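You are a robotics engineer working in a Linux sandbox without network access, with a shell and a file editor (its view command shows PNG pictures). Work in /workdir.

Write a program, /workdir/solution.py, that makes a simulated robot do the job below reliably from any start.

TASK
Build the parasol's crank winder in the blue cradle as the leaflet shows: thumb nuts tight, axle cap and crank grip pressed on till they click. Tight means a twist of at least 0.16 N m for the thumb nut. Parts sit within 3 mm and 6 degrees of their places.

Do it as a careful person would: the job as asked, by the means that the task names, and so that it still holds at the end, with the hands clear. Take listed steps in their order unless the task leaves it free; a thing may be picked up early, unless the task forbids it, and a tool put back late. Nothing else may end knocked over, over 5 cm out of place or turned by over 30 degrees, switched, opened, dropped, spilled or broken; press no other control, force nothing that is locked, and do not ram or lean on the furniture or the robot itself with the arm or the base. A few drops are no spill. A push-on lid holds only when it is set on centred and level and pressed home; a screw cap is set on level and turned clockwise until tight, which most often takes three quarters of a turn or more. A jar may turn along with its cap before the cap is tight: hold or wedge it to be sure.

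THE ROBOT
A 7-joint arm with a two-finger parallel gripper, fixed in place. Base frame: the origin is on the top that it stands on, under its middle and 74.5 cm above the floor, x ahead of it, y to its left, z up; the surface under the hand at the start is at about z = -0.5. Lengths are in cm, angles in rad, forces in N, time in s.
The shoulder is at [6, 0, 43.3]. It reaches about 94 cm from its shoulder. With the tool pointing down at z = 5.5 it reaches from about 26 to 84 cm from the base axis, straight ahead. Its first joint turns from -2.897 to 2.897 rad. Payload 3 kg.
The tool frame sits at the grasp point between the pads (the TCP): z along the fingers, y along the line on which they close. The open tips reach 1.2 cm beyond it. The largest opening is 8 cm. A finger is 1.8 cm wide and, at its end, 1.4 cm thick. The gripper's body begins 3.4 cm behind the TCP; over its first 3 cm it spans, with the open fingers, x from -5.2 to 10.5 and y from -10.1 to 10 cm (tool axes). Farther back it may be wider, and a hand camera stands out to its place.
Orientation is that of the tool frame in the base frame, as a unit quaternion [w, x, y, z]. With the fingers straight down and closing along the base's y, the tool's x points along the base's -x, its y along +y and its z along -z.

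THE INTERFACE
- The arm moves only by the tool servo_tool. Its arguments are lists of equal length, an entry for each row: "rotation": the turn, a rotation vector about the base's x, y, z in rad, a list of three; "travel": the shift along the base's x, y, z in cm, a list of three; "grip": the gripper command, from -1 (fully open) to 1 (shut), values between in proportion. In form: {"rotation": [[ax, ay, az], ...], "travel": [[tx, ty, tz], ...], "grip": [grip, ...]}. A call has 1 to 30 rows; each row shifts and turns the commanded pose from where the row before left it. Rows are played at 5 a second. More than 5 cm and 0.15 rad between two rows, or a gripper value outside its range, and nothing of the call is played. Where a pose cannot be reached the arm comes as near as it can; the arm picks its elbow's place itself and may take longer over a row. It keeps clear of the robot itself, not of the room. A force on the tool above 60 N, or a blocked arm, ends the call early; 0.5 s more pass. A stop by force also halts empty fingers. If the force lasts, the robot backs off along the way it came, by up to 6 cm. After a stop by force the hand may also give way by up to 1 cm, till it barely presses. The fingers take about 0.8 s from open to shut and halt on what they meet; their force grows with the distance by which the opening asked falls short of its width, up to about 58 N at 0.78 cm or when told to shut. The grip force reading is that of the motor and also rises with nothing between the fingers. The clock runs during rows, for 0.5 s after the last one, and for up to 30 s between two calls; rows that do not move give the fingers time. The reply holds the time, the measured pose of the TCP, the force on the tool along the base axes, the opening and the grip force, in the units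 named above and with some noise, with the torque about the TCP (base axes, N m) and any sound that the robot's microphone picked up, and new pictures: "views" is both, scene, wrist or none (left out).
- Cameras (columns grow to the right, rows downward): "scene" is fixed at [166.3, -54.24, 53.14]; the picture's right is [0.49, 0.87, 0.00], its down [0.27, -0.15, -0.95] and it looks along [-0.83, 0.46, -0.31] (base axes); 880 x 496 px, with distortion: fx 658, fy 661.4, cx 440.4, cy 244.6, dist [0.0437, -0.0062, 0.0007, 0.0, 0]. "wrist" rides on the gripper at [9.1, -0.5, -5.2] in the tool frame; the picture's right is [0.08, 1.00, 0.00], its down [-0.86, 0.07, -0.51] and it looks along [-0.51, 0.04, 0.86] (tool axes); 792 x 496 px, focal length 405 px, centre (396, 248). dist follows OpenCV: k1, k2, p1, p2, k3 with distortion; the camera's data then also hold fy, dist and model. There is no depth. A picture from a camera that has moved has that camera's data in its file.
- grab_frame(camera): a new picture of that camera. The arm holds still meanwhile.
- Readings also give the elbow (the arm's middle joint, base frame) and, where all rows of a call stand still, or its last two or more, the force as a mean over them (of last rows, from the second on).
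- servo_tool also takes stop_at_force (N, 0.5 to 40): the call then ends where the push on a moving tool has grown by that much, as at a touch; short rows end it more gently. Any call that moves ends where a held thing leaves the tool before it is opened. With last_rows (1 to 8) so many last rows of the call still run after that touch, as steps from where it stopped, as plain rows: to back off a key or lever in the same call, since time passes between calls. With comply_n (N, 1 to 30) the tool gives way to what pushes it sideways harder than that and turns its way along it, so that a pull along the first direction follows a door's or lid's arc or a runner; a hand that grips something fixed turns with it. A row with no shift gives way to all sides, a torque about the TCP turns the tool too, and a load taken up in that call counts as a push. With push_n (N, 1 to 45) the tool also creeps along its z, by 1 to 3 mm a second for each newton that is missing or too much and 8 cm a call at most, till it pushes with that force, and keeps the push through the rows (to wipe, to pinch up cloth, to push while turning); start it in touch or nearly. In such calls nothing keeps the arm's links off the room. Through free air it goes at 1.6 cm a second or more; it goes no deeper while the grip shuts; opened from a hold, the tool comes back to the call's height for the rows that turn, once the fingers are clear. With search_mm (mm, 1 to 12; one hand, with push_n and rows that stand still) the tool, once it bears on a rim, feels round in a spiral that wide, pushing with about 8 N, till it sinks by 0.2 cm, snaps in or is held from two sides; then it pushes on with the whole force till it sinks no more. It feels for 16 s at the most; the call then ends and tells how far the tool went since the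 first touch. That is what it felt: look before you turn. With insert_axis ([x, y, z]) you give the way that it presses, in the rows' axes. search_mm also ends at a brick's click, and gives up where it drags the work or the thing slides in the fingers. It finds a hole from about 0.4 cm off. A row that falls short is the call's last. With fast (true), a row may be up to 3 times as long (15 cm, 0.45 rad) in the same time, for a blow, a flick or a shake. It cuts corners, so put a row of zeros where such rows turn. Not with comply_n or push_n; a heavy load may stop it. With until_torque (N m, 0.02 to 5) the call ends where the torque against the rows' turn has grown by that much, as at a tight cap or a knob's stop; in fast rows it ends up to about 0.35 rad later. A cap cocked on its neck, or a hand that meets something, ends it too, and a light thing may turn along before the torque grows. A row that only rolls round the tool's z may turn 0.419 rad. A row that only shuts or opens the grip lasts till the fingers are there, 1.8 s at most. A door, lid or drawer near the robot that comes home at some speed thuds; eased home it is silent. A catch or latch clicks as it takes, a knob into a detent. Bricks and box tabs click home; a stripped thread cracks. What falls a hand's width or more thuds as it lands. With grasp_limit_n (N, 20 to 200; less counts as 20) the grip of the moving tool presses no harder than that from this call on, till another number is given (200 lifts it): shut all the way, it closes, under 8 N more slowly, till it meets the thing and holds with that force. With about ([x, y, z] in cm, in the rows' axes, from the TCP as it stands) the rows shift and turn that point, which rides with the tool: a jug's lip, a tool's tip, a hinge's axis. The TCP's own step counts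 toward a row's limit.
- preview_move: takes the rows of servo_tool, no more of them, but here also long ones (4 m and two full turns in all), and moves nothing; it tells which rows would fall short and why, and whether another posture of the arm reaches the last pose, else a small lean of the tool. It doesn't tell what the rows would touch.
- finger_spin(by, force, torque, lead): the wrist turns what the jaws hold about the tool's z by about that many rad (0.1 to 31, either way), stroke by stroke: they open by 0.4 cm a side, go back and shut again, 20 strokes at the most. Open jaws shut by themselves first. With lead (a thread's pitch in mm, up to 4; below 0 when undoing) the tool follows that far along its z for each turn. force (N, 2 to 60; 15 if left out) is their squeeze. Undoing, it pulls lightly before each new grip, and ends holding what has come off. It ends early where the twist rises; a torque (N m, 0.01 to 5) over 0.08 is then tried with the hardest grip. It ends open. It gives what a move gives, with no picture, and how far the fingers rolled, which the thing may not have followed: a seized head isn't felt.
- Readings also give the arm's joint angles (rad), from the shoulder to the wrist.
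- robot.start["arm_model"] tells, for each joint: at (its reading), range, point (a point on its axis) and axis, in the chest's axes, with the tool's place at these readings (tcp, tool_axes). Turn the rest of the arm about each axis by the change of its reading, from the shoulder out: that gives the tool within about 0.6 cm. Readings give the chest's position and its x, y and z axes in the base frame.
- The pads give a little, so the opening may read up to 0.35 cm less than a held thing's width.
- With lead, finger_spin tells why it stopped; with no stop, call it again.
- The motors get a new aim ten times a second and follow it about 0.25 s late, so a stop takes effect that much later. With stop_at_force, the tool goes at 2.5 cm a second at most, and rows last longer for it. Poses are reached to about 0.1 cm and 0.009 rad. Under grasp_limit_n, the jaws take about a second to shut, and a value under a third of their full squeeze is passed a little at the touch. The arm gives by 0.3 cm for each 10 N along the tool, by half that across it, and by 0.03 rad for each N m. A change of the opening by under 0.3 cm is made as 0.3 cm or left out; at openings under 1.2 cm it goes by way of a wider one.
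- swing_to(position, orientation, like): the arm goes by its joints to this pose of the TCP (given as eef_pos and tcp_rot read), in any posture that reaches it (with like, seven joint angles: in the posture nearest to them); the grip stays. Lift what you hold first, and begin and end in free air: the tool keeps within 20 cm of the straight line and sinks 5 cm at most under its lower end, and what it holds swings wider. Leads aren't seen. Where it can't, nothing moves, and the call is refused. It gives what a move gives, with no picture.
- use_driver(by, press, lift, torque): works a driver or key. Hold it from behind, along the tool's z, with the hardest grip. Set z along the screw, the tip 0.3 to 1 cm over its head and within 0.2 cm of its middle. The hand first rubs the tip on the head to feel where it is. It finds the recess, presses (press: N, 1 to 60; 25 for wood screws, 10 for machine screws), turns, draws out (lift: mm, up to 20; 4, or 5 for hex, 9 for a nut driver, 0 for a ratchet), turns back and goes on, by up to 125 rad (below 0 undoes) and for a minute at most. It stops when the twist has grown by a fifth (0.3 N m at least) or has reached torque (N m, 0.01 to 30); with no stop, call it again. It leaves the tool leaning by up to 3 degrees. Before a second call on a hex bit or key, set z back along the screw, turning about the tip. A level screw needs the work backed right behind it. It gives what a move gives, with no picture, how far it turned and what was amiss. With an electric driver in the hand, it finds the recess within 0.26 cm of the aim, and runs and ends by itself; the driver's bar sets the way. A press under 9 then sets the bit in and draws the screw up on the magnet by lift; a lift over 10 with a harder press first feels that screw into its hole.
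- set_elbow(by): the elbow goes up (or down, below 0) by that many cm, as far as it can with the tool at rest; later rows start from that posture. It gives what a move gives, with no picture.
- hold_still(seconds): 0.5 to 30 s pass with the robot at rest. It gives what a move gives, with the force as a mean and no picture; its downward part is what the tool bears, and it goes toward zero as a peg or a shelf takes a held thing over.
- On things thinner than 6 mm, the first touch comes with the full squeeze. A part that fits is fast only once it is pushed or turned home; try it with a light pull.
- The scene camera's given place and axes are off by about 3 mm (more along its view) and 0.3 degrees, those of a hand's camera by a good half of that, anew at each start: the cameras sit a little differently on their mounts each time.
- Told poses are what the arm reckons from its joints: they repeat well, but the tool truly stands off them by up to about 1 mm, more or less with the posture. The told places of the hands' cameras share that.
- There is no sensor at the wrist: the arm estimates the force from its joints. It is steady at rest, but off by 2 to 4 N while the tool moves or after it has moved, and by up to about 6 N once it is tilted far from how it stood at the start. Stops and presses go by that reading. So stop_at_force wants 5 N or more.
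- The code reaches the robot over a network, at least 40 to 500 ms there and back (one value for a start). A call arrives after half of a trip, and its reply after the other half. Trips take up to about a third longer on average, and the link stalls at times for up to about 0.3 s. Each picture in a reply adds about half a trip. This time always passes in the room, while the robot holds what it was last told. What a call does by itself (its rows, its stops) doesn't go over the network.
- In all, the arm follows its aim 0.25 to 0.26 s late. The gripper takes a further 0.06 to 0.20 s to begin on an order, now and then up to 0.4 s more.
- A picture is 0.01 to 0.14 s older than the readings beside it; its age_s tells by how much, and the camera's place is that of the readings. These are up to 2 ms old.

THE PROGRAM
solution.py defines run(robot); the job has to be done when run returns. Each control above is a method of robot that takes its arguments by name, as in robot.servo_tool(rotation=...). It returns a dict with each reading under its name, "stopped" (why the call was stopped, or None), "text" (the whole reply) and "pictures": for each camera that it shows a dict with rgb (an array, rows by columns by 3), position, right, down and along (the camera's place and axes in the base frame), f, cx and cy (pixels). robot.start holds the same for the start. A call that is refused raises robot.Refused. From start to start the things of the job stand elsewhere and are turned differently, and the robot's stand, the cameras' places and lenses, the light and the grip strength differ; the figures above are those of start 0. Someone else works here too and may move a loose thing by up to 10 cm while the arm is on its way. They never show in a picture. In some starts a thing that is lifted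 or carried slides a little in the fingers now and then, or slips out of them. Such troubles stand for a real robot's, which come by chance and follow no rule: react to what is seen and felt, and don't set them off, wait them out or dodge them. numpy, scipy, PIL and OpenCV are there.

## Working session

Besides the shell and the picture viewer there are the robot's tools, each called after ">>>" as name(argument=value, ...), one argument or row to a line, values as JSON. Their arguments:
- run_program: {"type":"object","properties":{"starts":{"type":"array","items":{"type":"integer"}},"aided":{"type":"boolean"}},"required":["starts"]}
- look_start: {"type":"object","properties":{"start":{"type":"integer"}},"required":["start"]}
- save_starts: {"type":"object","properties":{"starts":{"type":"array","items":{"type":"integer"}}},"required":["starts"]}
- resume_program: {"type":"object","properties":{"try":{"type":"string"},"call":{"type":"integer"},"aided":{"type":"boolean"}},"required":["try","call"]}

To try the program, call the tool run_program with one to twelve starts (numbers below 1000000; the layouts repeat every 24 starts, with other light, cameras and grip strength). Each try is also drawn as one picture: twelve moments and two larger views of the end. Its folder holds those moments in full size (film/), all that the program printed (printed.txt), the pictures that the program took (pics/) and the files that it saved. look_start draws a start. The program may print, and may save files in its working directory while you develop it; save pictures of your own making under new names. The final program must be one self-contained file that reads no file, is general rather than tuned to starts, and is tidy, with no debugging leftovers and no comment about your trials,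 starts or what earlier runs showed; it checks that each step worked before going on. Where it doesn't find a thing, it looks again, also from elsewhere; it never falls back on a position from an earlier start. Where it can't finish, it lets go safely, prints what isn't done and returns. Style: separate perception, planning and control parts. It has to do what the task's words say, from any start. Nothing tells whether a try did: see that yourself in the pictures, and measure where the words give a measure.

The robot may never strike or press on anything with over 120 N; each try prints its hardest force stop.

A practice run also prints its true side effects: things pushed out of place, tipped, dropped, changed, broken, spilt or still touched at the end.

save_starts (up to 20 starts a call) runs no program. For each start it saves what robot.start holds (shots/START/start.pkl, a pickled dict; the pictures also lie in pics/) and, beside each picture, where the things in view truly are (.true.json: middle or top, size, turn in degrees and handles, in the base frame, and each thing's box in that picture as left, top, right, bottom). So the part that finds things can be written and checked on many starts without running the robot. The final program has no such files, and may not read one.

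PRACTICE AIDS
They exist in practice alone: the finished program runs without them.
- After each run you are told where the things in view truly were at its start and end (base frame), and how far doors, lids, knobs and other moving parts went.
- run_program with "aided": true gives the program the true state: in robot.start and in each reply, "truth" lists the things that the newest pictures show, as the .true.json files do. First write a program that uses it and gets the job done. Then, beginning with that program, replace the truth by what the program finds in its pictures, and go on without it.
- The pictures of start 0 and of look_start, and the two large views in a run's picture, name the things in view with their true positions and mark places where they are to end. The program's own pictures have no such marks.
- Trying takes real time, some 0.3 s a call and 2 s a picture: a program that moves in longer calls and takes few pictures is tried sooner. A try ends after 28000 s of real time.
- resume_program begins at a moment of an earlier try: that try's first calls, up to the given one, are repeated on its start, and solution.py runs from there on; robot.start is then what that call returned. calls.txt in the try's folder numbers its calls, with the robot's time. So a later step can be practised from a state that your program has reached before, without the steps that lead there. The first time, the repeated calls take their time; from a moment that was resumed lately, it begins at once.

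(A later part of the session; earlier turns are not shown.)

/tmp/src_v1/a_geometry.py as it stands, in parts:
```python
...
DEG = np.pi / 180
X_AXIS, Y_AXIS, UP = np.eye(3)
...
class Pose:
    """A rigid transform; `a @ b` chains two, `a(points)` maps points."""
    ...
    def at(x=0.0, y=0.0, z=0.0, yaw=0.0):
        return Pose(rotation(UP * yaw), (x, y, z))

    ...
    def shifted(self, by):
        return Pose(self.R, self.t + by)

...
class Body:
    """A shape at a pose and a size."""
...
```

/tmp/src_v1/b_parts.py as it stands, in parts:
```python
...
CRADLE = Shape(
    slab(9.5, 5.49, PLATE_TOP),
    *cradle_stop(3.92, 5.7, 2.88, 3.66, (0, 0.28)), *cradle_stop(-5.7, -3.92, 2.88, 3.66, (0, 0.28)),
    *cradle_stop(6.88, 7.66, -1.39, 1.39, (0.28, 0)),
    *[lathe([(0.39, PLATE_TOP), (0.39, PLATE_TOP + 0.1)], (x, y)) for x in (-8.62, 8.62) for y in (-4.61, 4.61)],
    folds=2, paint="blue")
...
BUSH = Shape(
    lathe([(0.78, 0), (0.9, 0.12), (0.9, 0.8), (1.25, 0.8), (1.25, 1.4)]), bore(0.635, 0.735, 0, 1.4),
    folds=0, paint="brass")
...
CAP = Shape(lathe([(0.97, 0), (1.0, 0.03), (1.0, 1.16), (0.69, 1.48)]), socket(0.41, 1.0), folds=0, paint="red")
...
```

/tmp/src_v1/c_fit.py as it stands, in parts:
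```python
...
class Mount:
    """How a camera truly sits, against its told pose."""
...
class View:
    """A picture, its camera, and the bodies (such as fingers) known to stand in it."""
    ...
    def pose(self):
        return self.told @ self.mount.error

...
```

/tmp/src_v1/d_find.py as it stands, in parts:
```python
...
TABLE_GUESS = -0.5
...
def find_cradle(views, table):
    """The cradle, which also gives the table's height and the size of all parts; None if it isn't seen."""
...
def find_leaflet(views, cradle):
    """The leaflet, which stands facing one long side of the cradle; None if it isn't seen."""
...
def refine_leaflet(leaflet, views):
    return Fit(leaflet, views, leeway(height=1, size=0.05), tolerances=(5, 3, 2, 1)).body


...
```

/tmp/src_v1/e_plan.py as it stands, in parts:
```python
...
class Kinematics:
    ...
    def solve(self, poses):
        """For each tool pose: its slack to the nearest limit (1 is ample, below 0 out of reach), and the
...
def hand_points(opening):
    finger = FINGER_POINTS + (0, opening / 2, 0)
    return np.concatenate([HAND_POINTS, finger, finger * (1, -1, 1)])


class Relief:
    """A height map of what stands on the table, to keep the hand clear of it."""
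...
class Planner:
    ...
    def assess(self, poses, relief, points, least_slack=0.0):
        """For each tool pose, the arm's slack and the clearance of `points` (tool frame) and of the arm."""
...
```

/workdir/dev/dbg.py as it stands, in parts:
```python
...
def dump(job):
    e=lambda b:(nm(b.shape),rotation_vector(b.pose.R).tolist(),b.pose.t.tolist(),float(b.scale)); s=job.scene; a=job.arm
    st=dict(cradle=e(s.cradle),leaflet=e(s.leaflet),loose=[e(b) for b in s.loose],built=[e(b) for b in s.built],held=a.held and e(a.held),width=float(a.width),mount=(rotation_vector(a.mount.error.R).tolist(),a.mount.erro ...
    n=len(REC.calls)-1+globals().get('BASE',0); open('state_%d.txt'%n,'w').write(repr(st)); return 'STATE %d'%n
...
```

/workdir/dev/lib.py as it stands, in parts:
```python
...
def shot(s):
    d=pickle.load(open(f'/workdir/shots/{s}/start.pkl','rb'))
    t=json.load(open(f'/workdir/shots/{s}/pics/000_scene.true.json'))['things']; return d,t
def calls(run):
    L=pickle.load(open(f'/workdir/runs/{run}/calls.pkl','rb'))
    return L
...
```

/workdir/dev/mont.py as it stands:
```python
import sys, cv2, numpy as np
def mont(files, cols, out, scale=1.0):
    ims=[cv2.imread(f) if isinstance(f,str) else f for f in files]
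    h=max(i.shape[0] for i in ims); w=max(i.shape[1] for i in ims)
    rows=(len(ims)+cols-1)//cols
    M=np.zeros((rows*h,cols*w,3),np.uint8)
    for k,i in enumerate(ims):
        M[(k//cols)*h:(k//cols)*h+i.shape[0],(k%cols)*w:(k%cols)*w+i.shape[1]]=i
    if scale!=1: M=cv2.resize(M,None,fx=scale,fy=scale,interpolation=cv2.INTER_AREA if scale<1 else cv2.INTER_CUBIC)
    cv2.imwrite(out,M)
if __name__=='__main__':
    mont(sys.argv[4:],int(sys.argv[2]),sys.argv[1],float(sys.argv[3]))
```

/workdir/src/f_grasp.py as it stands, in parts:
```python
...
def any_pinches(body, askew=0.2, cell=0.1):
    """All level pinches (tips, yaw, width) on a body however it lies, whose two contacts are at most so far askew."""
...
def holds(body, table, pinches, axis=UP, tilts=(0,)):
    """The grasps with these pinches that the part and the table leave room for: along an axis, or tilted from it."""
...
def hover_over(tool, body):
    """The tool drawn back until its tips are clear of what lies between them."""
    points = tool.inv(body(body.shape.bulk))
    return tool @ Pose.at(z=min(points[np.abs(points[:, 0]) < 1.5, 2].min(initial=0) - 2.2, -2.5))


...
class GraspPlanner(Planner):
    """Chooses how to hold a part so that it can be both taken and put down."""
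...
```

>>> run_program(
  starts=[4800,4802,4804,4807,4809,4811],
)

```text
start 4800: the program ran to its end; ended at 980 s after 642 calls; force stops 0; side effects: none; picture: runs/059_start4800/film.png
truly, at the start (base frame, cm): green winder case middle [85.3, -0.9, 2.8], turned -65.0 degrees; brass bush middle [34.5, 18.6, 0.2], turned 53.0 degrees; hex axle middle [75.0, 16.3, 4.0], turned -59.0 degrees; cord spool middle [51.2, 1.6, 0.3], turned 104.0 degrees; ratchet wheel middle [39.9, 28.4, 0.1], turned 32.0 degrees; red pawl middle [37.5, 9.7, 0.0], turned 21.0 degrees; green hood middle [58.5, 25.3, 1.9], turned 148.0 degrees; brass bush middle [31.0, 37.0, 0.2], turned 158.0 degrees; crank arm middle [63.5, -0.2, 0.9], turned -163.0 degrees; thumb nut middle [70.4, 0.4, 0.1], turned -105.0 degrees; thumb nut middle [85.8, 24.0, 0.1], turned 89.0 degrees; red axle cap middle [56.1, 0.4, 0.2], turned -128.0 degrees; crank grip middle [45.6, 17.3, 0.6], turned -98.0 degrees; leaflet middle [60.9, 42.5, 12.1], turned -2.0 degrees
truly, at the end (base frame, cm): green winder case middle [57.7, 12.3, 3.6], turned -3.0 degrees; green hood middle [57.7, 12.1, 4.2], turned -3.0 degrees; brass bush middle [57.1, 12.2, 6.5], turned 147.0 degrees; crank arm middle [59.6, 12.1, 8.5], turned -3.0 degrees; thumb nut middle [63.3, 11.9, 6.4], turned -42.0 degrees; thumb nut middle [52.1, 12.6, 6.4], turned -64.0 degrees; red axle cap middle [57.1, 12.2, 9.1], turned -134.0 degrees; crank grip middle [62.4, 11.9, 9.8], turned -41.0 degrees; wooden axle block middle [75.0, 16.3, 0.8], turned -28.0 degrees; leaflet middle [60.9, 42.5, 12.1], turned -2.0 degrees
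first thumb nut: it is tight, at 0.36 N m
second thumb nut: it is tight, at 0.44 N m
axle cap: it has clicked
crank grip: it has clicked
The winder is built.

start 4802: the program ran to its end; ended at 1058 s after 639 calls; force stops 0; side effects: none; picture: runs/059_start4802/film.png
truly, at the start (base frame, cm): green winder case middle [4.3, -31.2, 2.6], turned 19.0 degrees; brass bush middle [33.1, -42.8, 0.0], turned 83.0 degrees; hex axle middle [14.4, -64.9, 3.8], turned -177.0 degrees; cord spool middle [37.6, -29.1, 0.1], turned 128.0 degrees; ratchet wheel middle [29.6, -50.3, 0.0], turned 85.0 degrees; red pawl middle [6.1, -48.4, -0.2], turned -68.0 degrees; green hood middle [18.5, -80.4, 1.8], turned -111.0 degrees; brass bush middle [29.0, -61.2, 0.0], turned -109.0 degrees; crank arm middle [-2.9, -62.3, 0.7], turned -94.0 degrees; thumb nut middle [30.3, -55.2, 0.0], turned 102.0 degrees; thumb nut middle [18.5, -24.3, 0.0], turned -132.0 degrees; red axle cap middle [6.2, -38.0, 0.1], turned 145.0 degrees; crank grip middle [27.6, -45.9, 0.4], turned -130.0 degrees; wooden axle block middle [14.4, -64.9, 0.6], turned -113.0 degrees
truly, at the end (base frame, cm): green winder case middle [18.1, -47.0, 3.4], turned -98.0 degrees; brass bush middle [18.1, -46.4, 6.4], turned -25.0 degrees; green hood middle [18.0, -47.0, 4.0], turned -99.0 degrees; crank arm middle [17.7, -48.9, 8.4], turned -100.0 degrees; thumb nut middle [17.3, -52.6, 6.2], turned -130.0 degrees; thumb nut middle [18.9, -41.5, 6.2], turned -7.0 degrees; red axle cap middle [18.1, -46.4, 8.9], turned 46.0 degrees; crank grip middle [17.2, -51.7, 9.7], turned -168.0 degrees; wooden axle block middle [14.4, -64.9, 0.6], turned -113.0 degrees; leaflet middle [47.7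, -56.9, 13.2], turned -98.0 degrees
first thumb nut: it is tight, at 0.27 N m
second thumb nut: it is tight, at 0.25 N m
axle cap: it has clicked
crank grip: it has clicked
The winder is built.

start 4804: the program ran to its end; ended at 1375 s after 801 calls; force stops 1, the hardest at 89 N; side effects: none; picture: runs/059_start4804/film.png
truly, at the start (base frame, cm): green winder case middle [62.9, 9.4, 2.6], turned 66.0 degrees; brass bush middle [33.3, 33.8, -0.2], turned -86.0 degrees; hex axle middle [61.0, 37.6, 3.9], turned -25.0 degrees; cord spool middle [41.7, 38.3, -0.1], turned -42.0 degrees; ratchet wheel middle [11.3, 26.2, -0.2], turned 137.0 degrees; red pawl middle [53.3, 7.0, -0.3], turned -176.0 degrees; green hood middle [34.6, 5.3, 1.7], turned -69.0 degrees; brass bush middle [52.6, 38.4, -0.2], turned 64.0 degrees; crank arm middle [44.2, 30.2, 0.6], turned -178.0 degrees; thumb nut middle [61.5, 27.9, -0.2], turned -79.0 degrees; thumb nut middle [18.9, 29.2, -0.2], turned 55.0 degrees; red axle cap middle [65.2, -3.0, -0.1], turned 82.0 degrees; crank grip middle [73.4, 36.8, 0.3], turned -48.0 degrees; leaflet middle [46.9, 53.1, 11.4], turned -1.0 degrees; wooden axle block middle [61.1, 37.6, 0.5], turned 3.0 degrees
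truly, at the end (base frame, cm): green winder case middle [47.3, 22.4, 3.4], turned 2.0 degrees; brass bush middle [46.7, 22.3, 6.6], turned -78.0 degrees; green hood middle [47.3, 22.3, 4.1], turned 2.0 degrees; crank arm middle [49.4, 22.5, 8.7], turned 4.0 degrees; thumb nut middle [53.2, 22.5, 6.4], turned 69.0 degrees; thumb nut middle [41.3, 22.2, 6.4], turned 114.0 degrees; red axle cap middle [46.7, 22.3, 9.3], turned 70.0 degrees; crank grip middle [52.4, 22.7, 10.1], turned -46.0 degrees; wooden axle block middle [61.1, 37.6, 0.5], turned 3.0 degrees; leaflet middle [46.9, 53.1, 11.4], turned -1.0 degrees
axle: it does not go on
first thumb nut: it is tight, at 0.28 N m
second thumb nut: it slipped out of the fingers
second thumb nut: it is tight, at 0.32 N m
crank arm: it slipped out of the fingers
axle cap: it has clicked
crank grip: it has clicked
The winder is built.

start 4807: the program ran to its end; ended at 1155 s after 697 calls; force stops 0; side effects: none; picture: runs/059_start4807/film.png
truly, at the start (base frame, cm): green winder case middle [37.1, 4.9, 3.4], turned 147.0 degrees; brass bush middle [11.1, 32.0, 0.6], turned -11.0 degrees; hex axle middle [34.8, 54.9, 4.7], turned 173.0 degrees; cord spool middle [36.5, 17.8, 0.8], turned -12.0 degrees; ratchet wheel middle [22.3, 17.3, 0.6], turned -53.0 degrees; red pawl middle [36.3, 63.5, 0.5], turned -100.0 degrees; green hood middle [24.0, 76.6, 2.5], turned 171.0 degrees; brass bush middle [14.6, 37.9, 0.6], turned 131.0 degrees; crank arm middle [62.2, 47.2, 1.4], turned -61.0 degrees; thumb nut middle [51.1, 55.2, 0.6], turned -76.0 degrees; thumb nut middle [20.0, 42.5, 0.6], turned 67.0 degrees; red axle cap middle [20.0, 25.8, 0.7], turned 166.0 degrees; crank grip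 middle [42.5, 47.7, 1.1], turned -134.0 degrees
truly, at the end (base frame, cm): green winder case middle [30.3, 35.7, 4.2], turned 55.0 degrees; brass bush middle [10.9, 23.5, 0.6], turned -11.0 degrees; hex axle middle [30.0, 35.2, 5.8], turned 175.0 degrees; ratchet wheel middle [30.0, 35.1, 5.3], turned -5.0 degrees; green hood middle [30.4, 35.6, 4.9], turned 55.0 degrees; crank arm middle [62.2, 47.2, 1.4], turned -61.0 degrees; thumb nut middle [26.9, 30.8, 7.2], turned -146.0 degrees; thumb nut middle [33.8, 40.5, 7.2], turned 8.0 degrees; red axle cap middle [20.0, 25.8, 0.7], turned 166.0 degrees; crank grip middle [42.5, 47.7, 1.1], turned -134.0 degrees; leaflet middle [5.5, 50.4, 13.5], turned 61.0 degrees; wooden axle block middle [34.8, 54.9, 1.3], turned 75.0 degrees
case: a move ended early (stopped in row 1: the force on the tool changed by as much as was asked)
lower bush: something has moved
lower bush: the fingers can't get at it
first thumb nut: it is tight, at 0.34 N m
second thumb nut: it is tight, at 0.22 N m
upper bush: the fingers can't get at it
upper bush: the fingers can't get at it
upper bush: the fingers can't get at it
upper bush: the fingers can't get at it
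upper bush: the fingers can't get at it
upper bush: the fingers can't get at it
upper bush: the fingers can't get at it
upper bush: the fingers can't get at it
upper bush: the fingers can't get at it
upper bush: the fingers can't get at it
upper bush: the fingers can't get at it
upper bush: the fingers can't get at it
upper bush: the fingers can't get at it
upper bush: the fingers can't get at it
Stopped: gave up on the upper bush. Not fitted: ['upper bush', 'crank arm', 'axle cap', 'crank grip']

start 4809: the program ran to its end; ended at 880 s after 621 calls; force stops 0; side effects: none; picture: runs/059_start4809/film.png
truly, at the start (base frame, cm): green winder case middle [22.8, 43.1, 2.3], turned 140.0 degrees; brass bush middle [35.2, 6.7, -0.2], turned -122.0 degrees; hex axle middle [75.0, 13.5, 3.5], turned -166.0 degrees; cord spool middle [70.5, -9.8, -0.1], turned -106.0 degrees; ratchet wheel middle [41.7, 4.7, -0.2], turned 143.0 degrees; red pawl middle [36.7, 29.7, -0.3], turned 9.0 degrees; green hood middle [87.9, 5.6, 1.5], turned -10.0 degrees; brass bush middle [87.5, 14.3, -0.2], turned -98.0 degrees; crank arm middle [46.8, 27.0, 0.5], turned 112.0 degrees; thumb nut middle [40.7, 29.0, -0.2], turned -51.0 degrees; thumb nut middle [40.6, 14.0, -0.2], turned -125.0 degrees; red axle cap middle [62.3, 24.3, -0.1], turned -5.0 degrees; crank grip middle [43.4, 18.0, 0.2], turned 120.0 degrees; leaflet middle [66.8, 42.4, 12.4], turned -13.0 degrees
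truly, at the end (base frame, cm): green winder case middle [56.6, 13.2, 3.1], turned -12.0 degrees; brass bush middle [56.1, 13.2, 6.0], turned -134.0 degrees; green hood middle [56.6, 13.1, 3.7], turned -13.0 degrees; crank arm middle [58.5, 12.7, 7.9], turned -14.0 degrees; thumb nut middle [51.3, 14.3, 5.8], turned -126.0 degrees; thumb nut middle [62.0, 12.0, 5.8], turned 159.0 degrees; red axle cap middle [56.1, 13.3, 8.4], turned -14.0 degrees; crank grip middle [61.1, 12.0, 9.1], turned -22.0 degrees; wooden axle block middle [75.0, 13.5, 0.4], turned -23.0 degrees; leaflet middle [66.8, 42.4, 12.4], turned -13.0 degrees
first thumb nut: it is tight, at 0.39 N m
second thumb nut: it is tight, at 0.36 N m
axle cap: it has clicked
crank grip: it has clicked
The winder is built.

start 4811: the program ran to its end; ended at 1054 s after 684 calls; force stops 0; side effects: none; picture: runs/059_start4811/film.png
truly, at the start (base frame, cm): green winder case middle [41.1, -8.3, 2.6], turned 158.0 degrees; brass bush middle [38.2, -39.0, 0.3], turned 71.0 degrees; hex axle middle [60.5, -38.3, 3.8], turned 42.0 degrees; cord spool middle [29.7, 4.8, 0.4], turned -48.0 degrees; ratchet wheel middle [32.3, -32.3, 0.2], turned -50.0 degrees; red pawl middle [55.2, -28.3, 0.1], turned 19.0 degrees; green hood middle [53.6, -57.4, 1.9], turned 75.0 degrees; brass bush middle [26.0, -13.9, 0.3], turned 43.0 degrees; crank arm middle [43.1, -44.0, 0.9], turned 55.0 degrees; thumb nut middle [67.8, -36.5, 0.2], turned -22.0 degrees; thumb nut middle [37.7, -19.4, 0.2], turned -145.0 degrees; red axle cap middle [64.7, -23.6, 0.3], turned 57.0 degrees; crank grip middle [40.2, -32.8, 0.6], turned -138.0 degrees; wooden axle block middle [60.5, -38.3, 0.8],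 turned -45.0 degrees
truly, at the end (base frame, cm): green winder case middle [48.3, -30.1, 3.4], turned -48.0 degrees; brass bush middle [48.0, -29.7, 6.1], turned 21.0 degrees; green hood middle [48.3, -30.2, 4.0], turned -48.0 degrees; crank arm middle [49.6, -31.4, 8.0], turned -46.0 degrees; thumb nut middle [44.9, -26.2, 6.0], turned 163.0 degrees; thumb nut middle [51.8, -34.0, 6.0], turned 49.0 degrees; red axle cap middle [48.0, -29.7, 8.5], turned 14.0 degrees; crank grip middle [51.4, -33.3, 9.2], turned -130.0 degrees; wooden axle block middle [60.5, -38.3, 0.8], turned -45.0 degrees; leaflet middle [72.7, -10.8, 13.4], turned -47.0 degrees
first thumb nut: it is tight, at 0.31 N m
second thumb nut: it is tight, at 0.37 N m
axle cap: it has clicked
crank grip: it has clicked
The winder is built.
```

```bash
cd /workdir
grep -v "s servo_tool$\|preview_move$\|grab_frame$\|set_elbow$\|swing_to$" runs/059_start4804/calls.txt | head; ls runs/059_start4807/pics | grep png | tail -4; python3 - <<'E'
import glob,cv2,numpy as np
fs=sorted(glob.glob('runs/059_start4807/pics/*_wrist.png'))
ims=[cv2.imread(f) for f in fs[-2:]]
sc=cv2.imread('runs/059_start4807/pics/000_scene.png'); sc=cv2.resize(sc,(792,496))
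fl=sorted(glob.glob('runs/059_start4807/film/*'))[-1]; f=cv2.resize(cv2.imread(fl),(792,496))
cv2.imwrite('view/a.png',np.vstack([np.hstack(ims),np.hstack([sc,f])]))
E
```

```text
742_wrist.png
746_wrist.png
749_wrist.png
752_wrist.png
```

View /workdir/view/a.png

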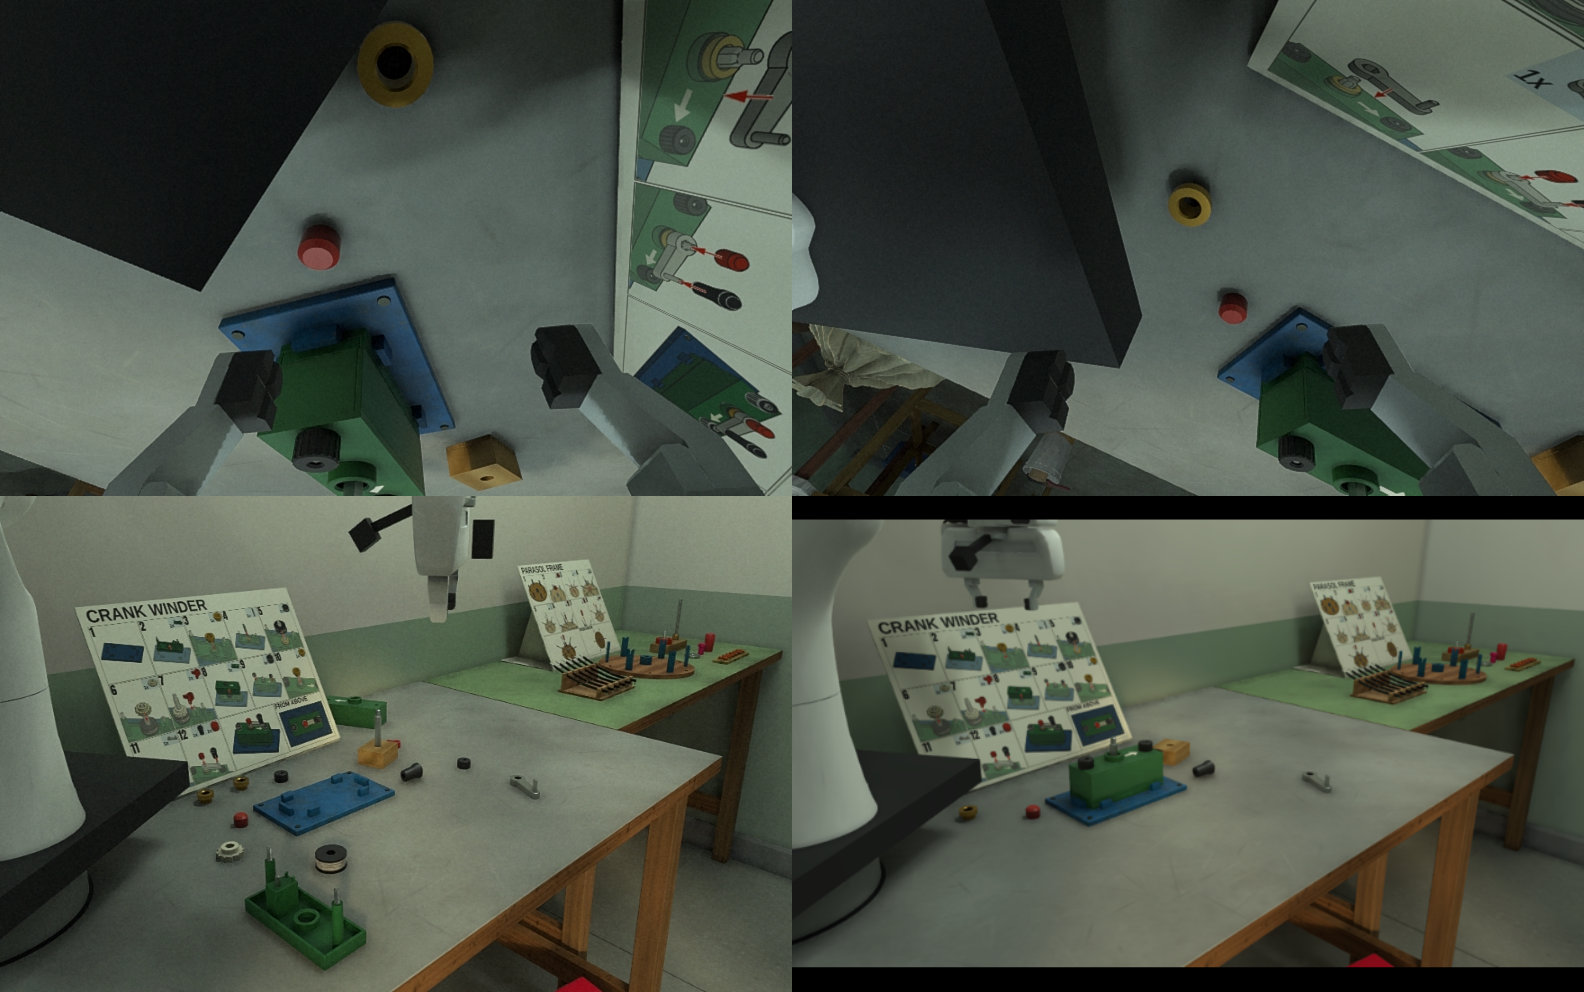

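```bash
cd /workdir && cat dev/off.py; cat > dev/v55.py <<'E'
exec(open('/workdir/dev/lib.py').read())
import glob
run='059_start4807'
fs=sorted(glob.glob(f'runs/{run}/pics/*_wrist.json')); mount=Mount()
def load(f):
    p=json.load(open(f)); p['rgb']=cv2.imread(f[:-4]+'png')[...,::-1]
    return View(p,mount)
V=[load(f) for f in fs[1:12]]
cr=find_cradle(V[1:4],TABLE_GUESS); lf=find_leaflet(V[1:4],cr); lf=refine_leaflet(lf,V)
print(lf.pose.t,lf.pose.yaw/DEG,lf.scale,lf([(-20,0,0),(-20,14.3,25)]))
z=-0.15; b=Body(BUSH,Pose.at(10.9,23.5,z),1.07); P=GraspPlanner(shot(7)[0])
cr=Body(CRADLE,Pose.at(30.3,35.7,z,55*DEG),1.07); cap=Body(CAP,Pose.at(20,25.8,z),1.07)
pickle.dump((lf.pose.R,lf.pose.t,lf.scale),open('/tmp/lf.pkl','wb'))
rels=dict(P=Relief(z,[]),L=Relief(z,[lf]),C=Relief(z,[cap,cr]))
tilts=np.arange(0,71,7)*DEG
seen=set()
for pinch in any_pinches(b):
    if round(pinch[1],2) in seen: continue
    seen.add(round(pinch[1],2))
    row=[]
    for t in np.arange(-70,71,7):
        c=''
        for g in holds(b,z,[pinch],tilts=[t*DEG]):
            tool=b.pose@g.hold; ps=[tool,hover_over(tool,b),tool.shifted(3*UP)]; hp=hand_points(g.width+0.7)
            s=P.kinematics.solve(ps)[0].min()
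            w=next((k for k,r in rels.items() if P.assess(ps,r,hp,-99)[1].min()<=0),'k' if s<0 else '+')
            c+=w
        row.append(c.ljust(2,'.'))
    print('%4d'%(pinch[1]/DEG),' '.join(row))
E
python3 dev/v55.py
```

```text
from lib import *
SHAPES=dict(CASE=CASE,HOOD=HOOD,BLOCK=BLOCK,BUSH=BUSH,CAP=CAP,PAWL=PAWL,SPOOL=SPOOL,GRIP=GRIP,NUT=NUT,RATCHET=RATCHET,CRANK=CRANK,AXLE=AXLE,CRADLE=CRADLE,LEAFLET=LEAFLET)
def nm(b): return [k for k,v in SHAPES.items() if v is b.shape][0]
def pp(p): return '%s r%s'%(p.t.round(3),(rotation_vector(p.R)/DEG).round(1))
def state(run,n):
    st=eval(open(f'/workdir/runs/{run}/state_{n}.txt').read()); s=Scene(); d=lambda e:Body(SHAPES[e[0]],Pose(rotation(e[1]),e[2]),e[3])
    s.cradle,s.leaflet,s.loose,s.built=d(st['cradle']),d(st['leaflet']),[d(e) for e in st['loose']],[d(e) for e in st['built']]
    m=Mount(); m.error=Pose(rotation(st['mount'][0]),st['mount'][1]); return s,m,st['held'] and d(st['held'])
[13.987 45.48   0.143] 61.01386697748798 1.0735447020777358 [[ 3.582 26.698  0.143]
 [-9.846 34.138 26.981]]
   0 .. .. .. L. .. .. .. .. .. .. .. .. .. .. .. .. .. .. .. .. ..
  14 .. .. .. .. .. .. .. .. .. .. .. .. .. .. .. .. .. .. .. .. ..
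  29 .. .. .. .. .. .. .. .. .. .. .. .. .. .. .. .. .. .. .. .. ..
  45 .. .. .. .. .. .. .. .. .. .. .. .. .. .. .. .. .. .. .. .. ..
  59 .. .. .. .. .. .. .. .. .. .. .. .. .. .. .. .. .. .. .. .. ..
  75 .. .. .. .. .. .. .. .. .. .. .. .. .. .. .. .. .. .. .. .. ..
  90 .. .. .. .. .. .. .. .. .. .. .. .. .. .. .. .. .. .. .. .. ..
 105 .. .. .. .. .. .. .. .. .. .. .. .. .. .. .. .. .. .. .. .. ..
 119 .. .. .. .. .. .. .. .. .. .. .. .. .. .. .. .. .. .. .. .. ..
 135 .. .. .. .. .. .. .. .. .. .. .. .. .. .. .. .. .. .. .. .. ..
 150 .. .. .. .. .. .. .. .. .. .. .. .. .. .. .. .. .. .. .. .. ..
 165 .. .. .. .. .. .. .. .. .. .. .. .. .. .. .. .. .. .. .. .. ..
```

```bash
cd /workdir && cat runs/059_start4804/printed.txt; grep -v "servo_tool$\|preview_move$\|grab_frame$" runs/059_start4804/calls.txt | wc -l; cat dev/build.py; ls runs/059_start4804/film
```

```text
axle: it does not go on
first thumb nut: it is tight, at 0.28 N m
second thumb nut: it slipped out of the fingers
second thumb nut: it is tight, at 0.32 N m
crank arm: it slipped out of the fingers
axle cap: it has clicked
crank grip: it has clicked
The winder is built.
25
import glob,sys
parts=[open(f).read().rstrip('\n') for f in sorted(glob.glob('/workdir/src/*.py'))]
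s='\n\n\n'.join(parts)+'\n'
for f in sys.argv[1:]:
    if '=' in f: s+='\n'+f+'\n'
    elif ':' in f: s+='\nBASE='+f.split(':')[1]+'\nSTATE='+open('/workdir/runs/%s/state_%s.txt'%tuple(f.split(':'))).read()+'\n'
    else: s+='\n\n'+open(f'/workdir/dev/{f}.py').read()
compile(s,'solution.py','exec')
open('/workdir/solution.py','w').write(s)
00_0s.png
01_39s.png
02_80s.png
03_151s.png
04_211s.png
05_309s.png
06_449s.png
07_621s.png
08_815s.png
09_1010s.png
10_1179s.png
11_1375s.png
```

```bash
cd /workdir && python3 dev/build.py dbg rec && python3 - <<'E'
import glob,cv2,numpy as np,json
fs=sorted(glob.glob('runs/059_start4804/pics/*_wrist.png'))
ims=[]
for f in fs[33:53]:
    im=cv2.imread(f)[130:496,150:640]; im=cv2.resize(im,(392,293)); cv2.putText(im,f.split('/')[-1][:3],(4,16),0,0.6,(0,255,255),1); ims.append(im)
cv2.imwrite('view/a.png',np.vstack([np.hstack(ims[i:i+5]) for i in range(0,20,5)]))
E
```

```text
(no output)
```

View /workdir/view/a.png

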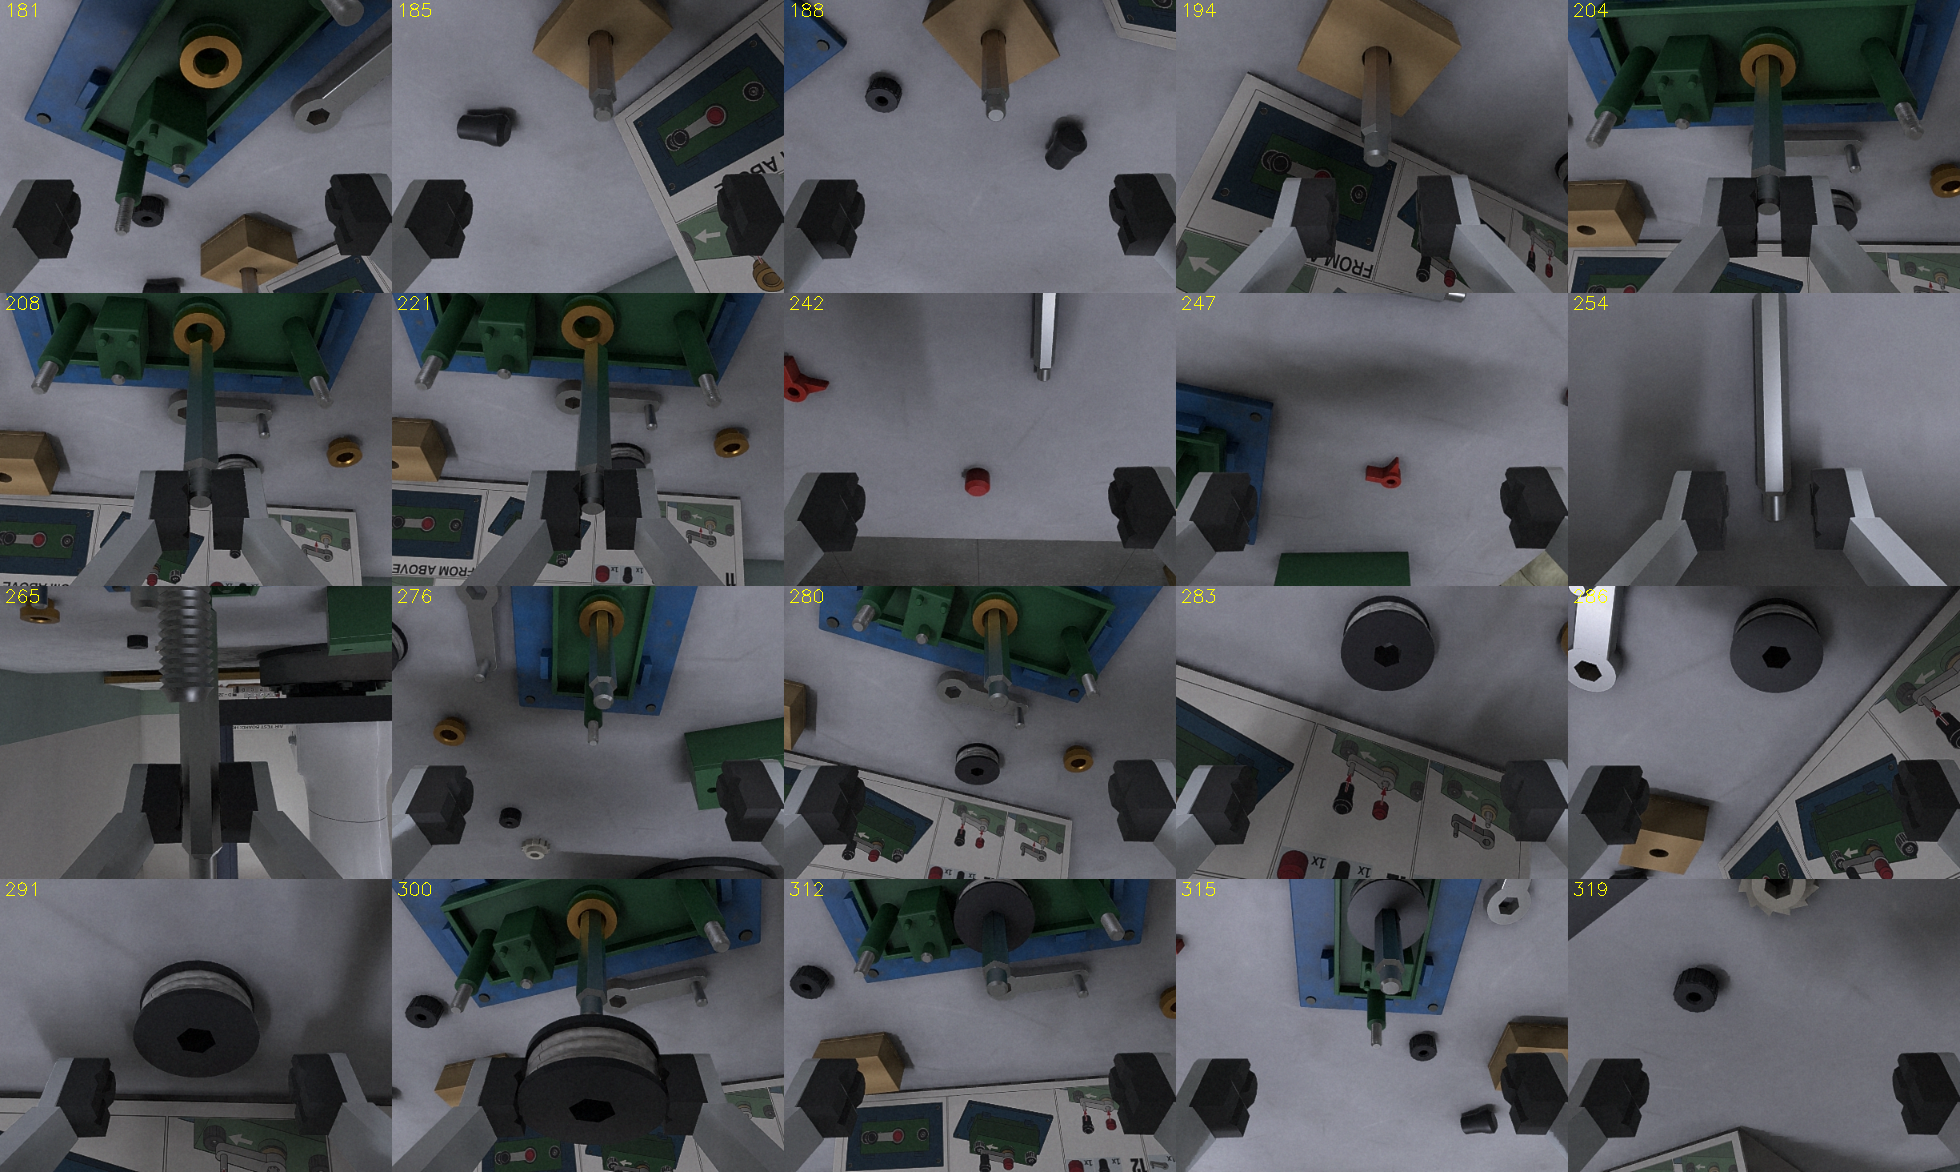

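>>> run_program(
  starts=[4804],
  aided=true,
)

```text
start 4804: the program ran to its end; ended at 1144 s after 665 calls; force stops 0; side effects: none; picture: runs/060_start4804/film.png
truly, at the start (base frame, cm): green winder case middle [62.9, 9.4, 2.6], turned 66.0 degrees; brass bush middle [33.3, 33.8, -0.2], turned -86.0 degrees; hex axle middle [61.0, 37.6, 3.9], turned -25.0 degrees; cord spool middle [41.7, 38.3, -0.1], turned -42.0 degrees; ratchet wheel middle [11.3, 26.2, -0.2], turned 137.0 degrees; red pawl middle [53.3, 7.0, -0.3], turned -176.0 degrees; green hood middle [34.6, 5.3, 1.7], turned -69.0 degrees; brass bush middle [52.6, 38.4, -0.2], turned 64.0 degrees; crank arm middle [44.2, 30.2, 0.6], turned -178.0 degrees; thumb nut middle [61.5, 27.9, -0.2], turned -79.0 degrees; thumb nut middle [18.9, 29.2, -0.2], turned 55.0 degrees; red axle cap middle [65.2, -3.0, -0.1], turned 82.0 degrees; crank grip middle [73.4, 36.8, 0.3], turned -48.0 degrees; leaflet middle [46.9, 53.1, 11.4], turned -1.0 degrees; wooden axle block middle [61.1, 37.6, 0.5], turned 3.0 degrees
truly, at the end (base frame, cm): green winder case middle [47.3, 22.4, 3.4], turned 2.0 degrees; green hood middle [47.3, 22.4, 4.1], turned 2.0 degrees; brass bush middle [46.7, 22.4, 6.6], turned 55.0 degrees; crank arm middle [49.3, 22.6, 8.7], turned 3.0 degrees; thumb nut middle [53.2, 22.5, 6.4], turned -32.0 degrees; thumb nut middle [41.3, 22.2, 6.4], turned 120.0 degrees; red axle cap middle [46.7, 22.4, 9.3], turned 93.0 degrees; crank grip middle [52.3, 22.8, 10.1], turned -47.0 degrees; wooden axle block middle [61.1, 37.6, 0.5], turned 3.0 degrees; leaflet middle [46.9, 53.1, 11.4], turned -1.0 degrees
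[406 p110] ===== withdrawal STATE 663
real 1115 cpu 103 pics 110 mem 531
```

```bash
cd /workdir && cat > /tmp/probe.py <<'E'
def run(robot):
    print(" | ".join(l for l in robot.start["text"].split("\n") if not l.startswith(("chest", "joints allow"))))
E
cp /tmp/probe.py solution.py; python3 - <<'E'
import glob
run='059_start4804'
pics=sorted(f.split('/')[-1][:3] for f in glob.glob(f'runs/{run}/pics/*.png'))[2:]
k=0;t0=0;out=[]
for l in open(f'runs/{run}/calls.txt'):
    n,t,_,name=l.split()[:4]; t=float(t)
    if name=='grab_frame': s=f'\n[pic {pics[k]}]'; k+=1
    elif name=='preview_move': s=''
    else: s=f'{n}:{t-t0:.1f}'+('' if name=='servo_tool' else name[:5])
    t0=t
    if 150<int(pics[k-1])<285: out.append(s)
print(*out)
E
```

```text
[pic 178]  153:5.2 
[pic 181]  156:2.7 
[pic 185]  159:3.0 
[pic 188]    164:5.0 
[pic 194] 166:2.9 167:0.9 168:1.0 169:1.1 170:1.4  172:3.2 173:5.1 
[pic 204]  176:1.4 177:1.6 
[pic 208] 179:1.5 180:0.9 181:1.0 182:1.0 183:0.9 184:1.5 185:17.2 186:2.0  188:1.3 189:1.4 
[pic 221] 191:1.7 192:1.0 193:1.0 194:1.0 195:1.0 196:1.5 197:13.0 198:2.2 199:1.0  201:1.6 202:6.8 203:4.1 204:2.6 205:1.7 206:1.3  208:2.3 
[pic 242]  211:6.8 212:2.6 213:1.6set_e 
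[pic 247]    218:6.8 219:3.6 
[pic 254] 221:2.1 222:1.0 223:0.9 224:1.2 225:1.2  227:1.4 228:6.8 229:5.1 
[pic 265] 231:1.4 232:1.0 233:0.9 234:1.1 235:1.0 236:3.2 237:1.7 238:1.3  240:2.3 
[pic 276]  243:3.0 
[pic 280]  246:2.6 
[pic 283]  249:3.4
```

>>> resume_program(
  try="059_start4804",
  call=197,
  aided=true,
)

```text
start 4804: the program ran to its end; ended at 334 s after 0 calls; force stops 1, the hardest at 89 N; side effects: cw axle is still touched; picture: runs/061_start4804/film.png
truly, at the start (base frame, cm): green winder case middle [62.9, 9.4, 2.6], turned 66.0 degrees; brass bush middle [33.3, 33.8, -0.2], turned -86.0 degrees; hex axle middle [61.0, 37.6, 3.9], turned -25.0 degrees; cord spool middle [41.7, 38.3, -0.1], turned -42.0 degrees; ratchet wheel middle [11.3, 26.2, -0.2], turned 137.0 degrees; red pawl middle [53.3, 7.0, -0.3], turned -176.0 degrees; green hood middle [34.6, 5.3, 1.7], turned -69.0 degrees; brass bush middle [52.6, 38.4, -0.2], turned 64.0 degrees; crank arm middle [44.2, 30.2, 0.6], turned -178.0 degrees; thumb nut middle [61.5, 27.9, -0.2], turned -79.0 degrees; thumb nut middle [18.9, 29.2, -0.2], turned 55.0 degrees; red axle cap middle [65.2, -3.0, -0.1], turned 82.0 degrees; crank grip middle [73.4, 36.8, 0.3], turned -48.0 degrees; leaflet middle [46.9, 53.1, 11.4], turned -1.0 degrees; wooden axle block middle [61.1, 37.6, 0.5], turned 3.0 degrees
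truly, at the end (base frame, cm): green winder case middle [47.3, 22.3, 3.4], turned 2.0 degrees; brass bush middle [33.3, 33.8, -0.2], turned -86.0 degrees; hex axle middle [46.1, 23.3, 5.4], turned -60.0 degrees; cord spool middle [41.7, 38.3, -0.1], turned -42.0 degrees; ratchet wheel middle [11.3, 26.2, -0.2], turned 137.0 degrees; red pawl middle [53.3, 7.0, -0.3], turned -176.0 degrees; green hood middle [34.6, 5.3, 1.7], turned -69.0 degrees; brass bush middle [46.7, 22.3, 1.3], turned 150.0 degrees; crank arm middle [44.2, 30.2, 0.6], turned -178.0 degrees; thumb nut middle [61.5, 27.9, -0.2], turned -79.0 degrees; red axle cap middle [65.2, -3.0, -0.1], turned 82.0 degrees; crank grip middle [73.4, 36.8, 0.3], turned -48.0 degrees; wooden axle block middle [61.1, 37.6, 0.5], turned 3.0 degrees; leaflet middle [46.9, 53.1, 11.4], turned -1.0 degrees
time: 334.0 | eef_pos: [46.25, 22.2, 9.91] | tcp_rot: [-0.051, 0.78, -0.622, -0.046] | contact_force: [-1.6, 0.6, 2.0] | mean force: [-0.68, 0.25, 8.27] | wrist_torque: [-0.15, -0.01, 0.13] | opening: 0.73 | gripper_force: 42.9 | joint angles: [-0.033, 0.569, 0.374, 2.468, -0.543, 0.122, -0.972] | elbow: [29.61, 2.18, 65.8] | the tool went since the first touch: [-0.35, 0.25, -1.1] | stops so far: 1, the hardest at 89 N | stopped in row 2: it sank and bears again, or is held from two sides; the commanded pose is now the measured one
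```

```bash
cd /workdir && grep -n "def measure_held" -A26 src/d_find.py; grep -n "def pin_down" -A14 src/d_find.py;  grep -n "def best_fit" -A8 src/d_find.py
```

```text
54:def measure_held(body, view, others):
55-    """The fit of a part between the fingers, where it may have slid or swung."""
56-    axes, pads = view.tool.R, view.tool([0, 0, 0.4])
57-    options = dict(axes=axes, tolerances=(5, 3, 2, 1.2, 0.8, 0.6))
58-    fit = Fit(body, [view], [0.1, 0.05, 0.05, 0.01, 0.03, 0.05, 0.005], others, **options)
59-    swung = [body.moved_to(body.pose.turned(axes[:, 1] * angle * abs(angle), pads).shifted(-0.5 * UP))
60-             for angle in np.linspace(-0.72, 0.72, 25)]
61-    guesses = [guess for _, guess in sweep(swung, [view], 1.2, others, keep=5, slack=3, along=axes.T[::2], close=True)]
62-    slid = best_fit(guesses, [view], [0.3, 0.05, 0.3, 0.02, 0.1, 0.1, 1e-5], others, **options)
63-    return slid if slid.support > max(fit.support + 0.1, 0.3) else fit
64-
65-
66-def seat_camera(views, sideways):
67-    """Shifts the wrist camera's seat until the fingers show where they are; gives the shift (tool frame)."""
68-    across = (-0.3, 0, 0.3) if sideways else (0,)
69-    shifts = []
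70-    for view in views:
71-        fingers = view.blockers[0]
72-        guesses = [fingers.moved_to(view.tool @ Pose(t=shift))
73-                   for shift in itertools.product(across, across, (-0.3, -0.15, 0, 0.15, 0.3))]
74-        fit = best_fit(guesses, [view], leeway(shift=0.3 if sideways else 0.03, height=0.3, turn=0),
75-                       axes=view.tool.R, tolerances=(5, 3, 2, 1, 0.7))
76-        shifts.append(-view.tool.inv(fit.body.pose.t))
77-    shift = np.median(shifts, axis=0)
78-    view.mount.error = view.mount.error @ Pose(t=view.pose.R.T @ view.tool.R @ shift)
79-    return shift
80-
13:def pin_down(guesses, views, span, others=(), freedom=LYING):
14-    """The best fit among guesses that may be off by `span` and by a few degrees."""
15-    if span > 1:
16-        guesses, span = [body for _, body in sweep(guesses, views, span, others, keep=4, slack=3)], 0.5
17-    shape = guesses[0].shape
18-    turns = np.array([-1, 0, 1]) * min(0.12 / shape.radius, 0.1)
19-    guesses = [body.moved_to(body.pose.turned(UP * turn, about=body.middle)) for body in guesses for turn in turns]
20-    return best_fit([body for _, body in sweep(guesses, views, span, others)], views, freedom, others)
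21-
22-
23-def all_turns(shape, scale, rests, at, step=0.35):
24-    """A body at a place in each of these rests, turned all round by steps of about so many cm at its rim."""
25-    bodies = []
26-    for rest in rests:
27-        folds = shape.folds if abs(rest.axis[2]) > 0.99 else 1
9:def best_fit(guesses, views, freedom, others=(), **options):
10-    return max((Fit(guess, views, freedom, others, **options) for guess in guesses), key=lambda fit: fit.support)
11-
12-
13-def pin_down(guesses, views, span, others=(), freedom=LYING):
14-    """The best fit among guesses that may be off by `span` and by a few degrees."""
15-    if span > 1:
16-        guesses, span = [body for _, body in sweep(guesses, views, span, others, keep=4, slack=3)], 0.5
17-    shape = guesses[0].shape
```

```bash
cd /workdir && cat > dev/v56.py <<'E'
exec(open('/workdir/dev/lib.py').read())
import glob,collections
N=collections.Counter()
for f in sorted(glob.glob('runs/0[3456]*/calls.pkl')):
    run=f.split('/')[1]
    try: C=calls(run)
    except Exception as e: continue
    state=0; g0=-1
    for i,(n,kw,r) in enumerate(C):
        if n=='servo_tool':
            g=kw['grip'][-1]; pos=np.array(r['eef_pos'])
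            if g==1 and g0<1 and r['opening']>0.3 and len(kw['grip'])==1: state=1; o0=r['opening']; log=[]; name=None; se=0
            elif state and (g<1 or r['opening']<0.25):
                if log:
                    N[name]+=1
                    if min(log+[op-o0])<-0.1: print(run,i,name,o0,log,'end',round(op-o0,2),'searches',se)
                state=0
            se=state and se+('search_mm' in kw)
            g0=g; op=r['opening']
        if n=='grab_frame' and state:
            log.append(round(op-o0,2))
            tr=r.get('truth')
            if tr: name=min(tr,key=lambda t:np.linalg.norm((t['centre']-pos)*(1,1,.5)))['name']
print(N)
E
python3 dev/v56.py
```

```text
036_start5 653 green hood 6.0 [0.0, 0.0] end -3.3 searches 2
051_start336 254 ratchet wheel 2.14 [-0.01] end -0.19 searches 0
051_start336 287 ratchet wheel 2.16 [0.0] end -0.21 searches 0
051_start343 303 ratchet wheel 2.4 [-0.09] end -0.11 searches 1
053_start2410 261 ratchet wheel 2.13 [0.0] end -0.19 searches 0
053_start2410 296 ratchet wheel 2.13 [0.0] end -0.19 searches 0
053_start2410 329 ratchet wheel 2.13 [0.0] end -0.19 searches 0
Counter({'brass bush': 121, 'thumb nut': 121, 'ratchet wheel': 64, 'green hood': 63, 'green winder case': 59, 'hex axle': 58, 'cord spool': 58, 'red pawl': 58, 'crank arm': 55, 'red axle cap': 52, 'crank grip': 52})
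```

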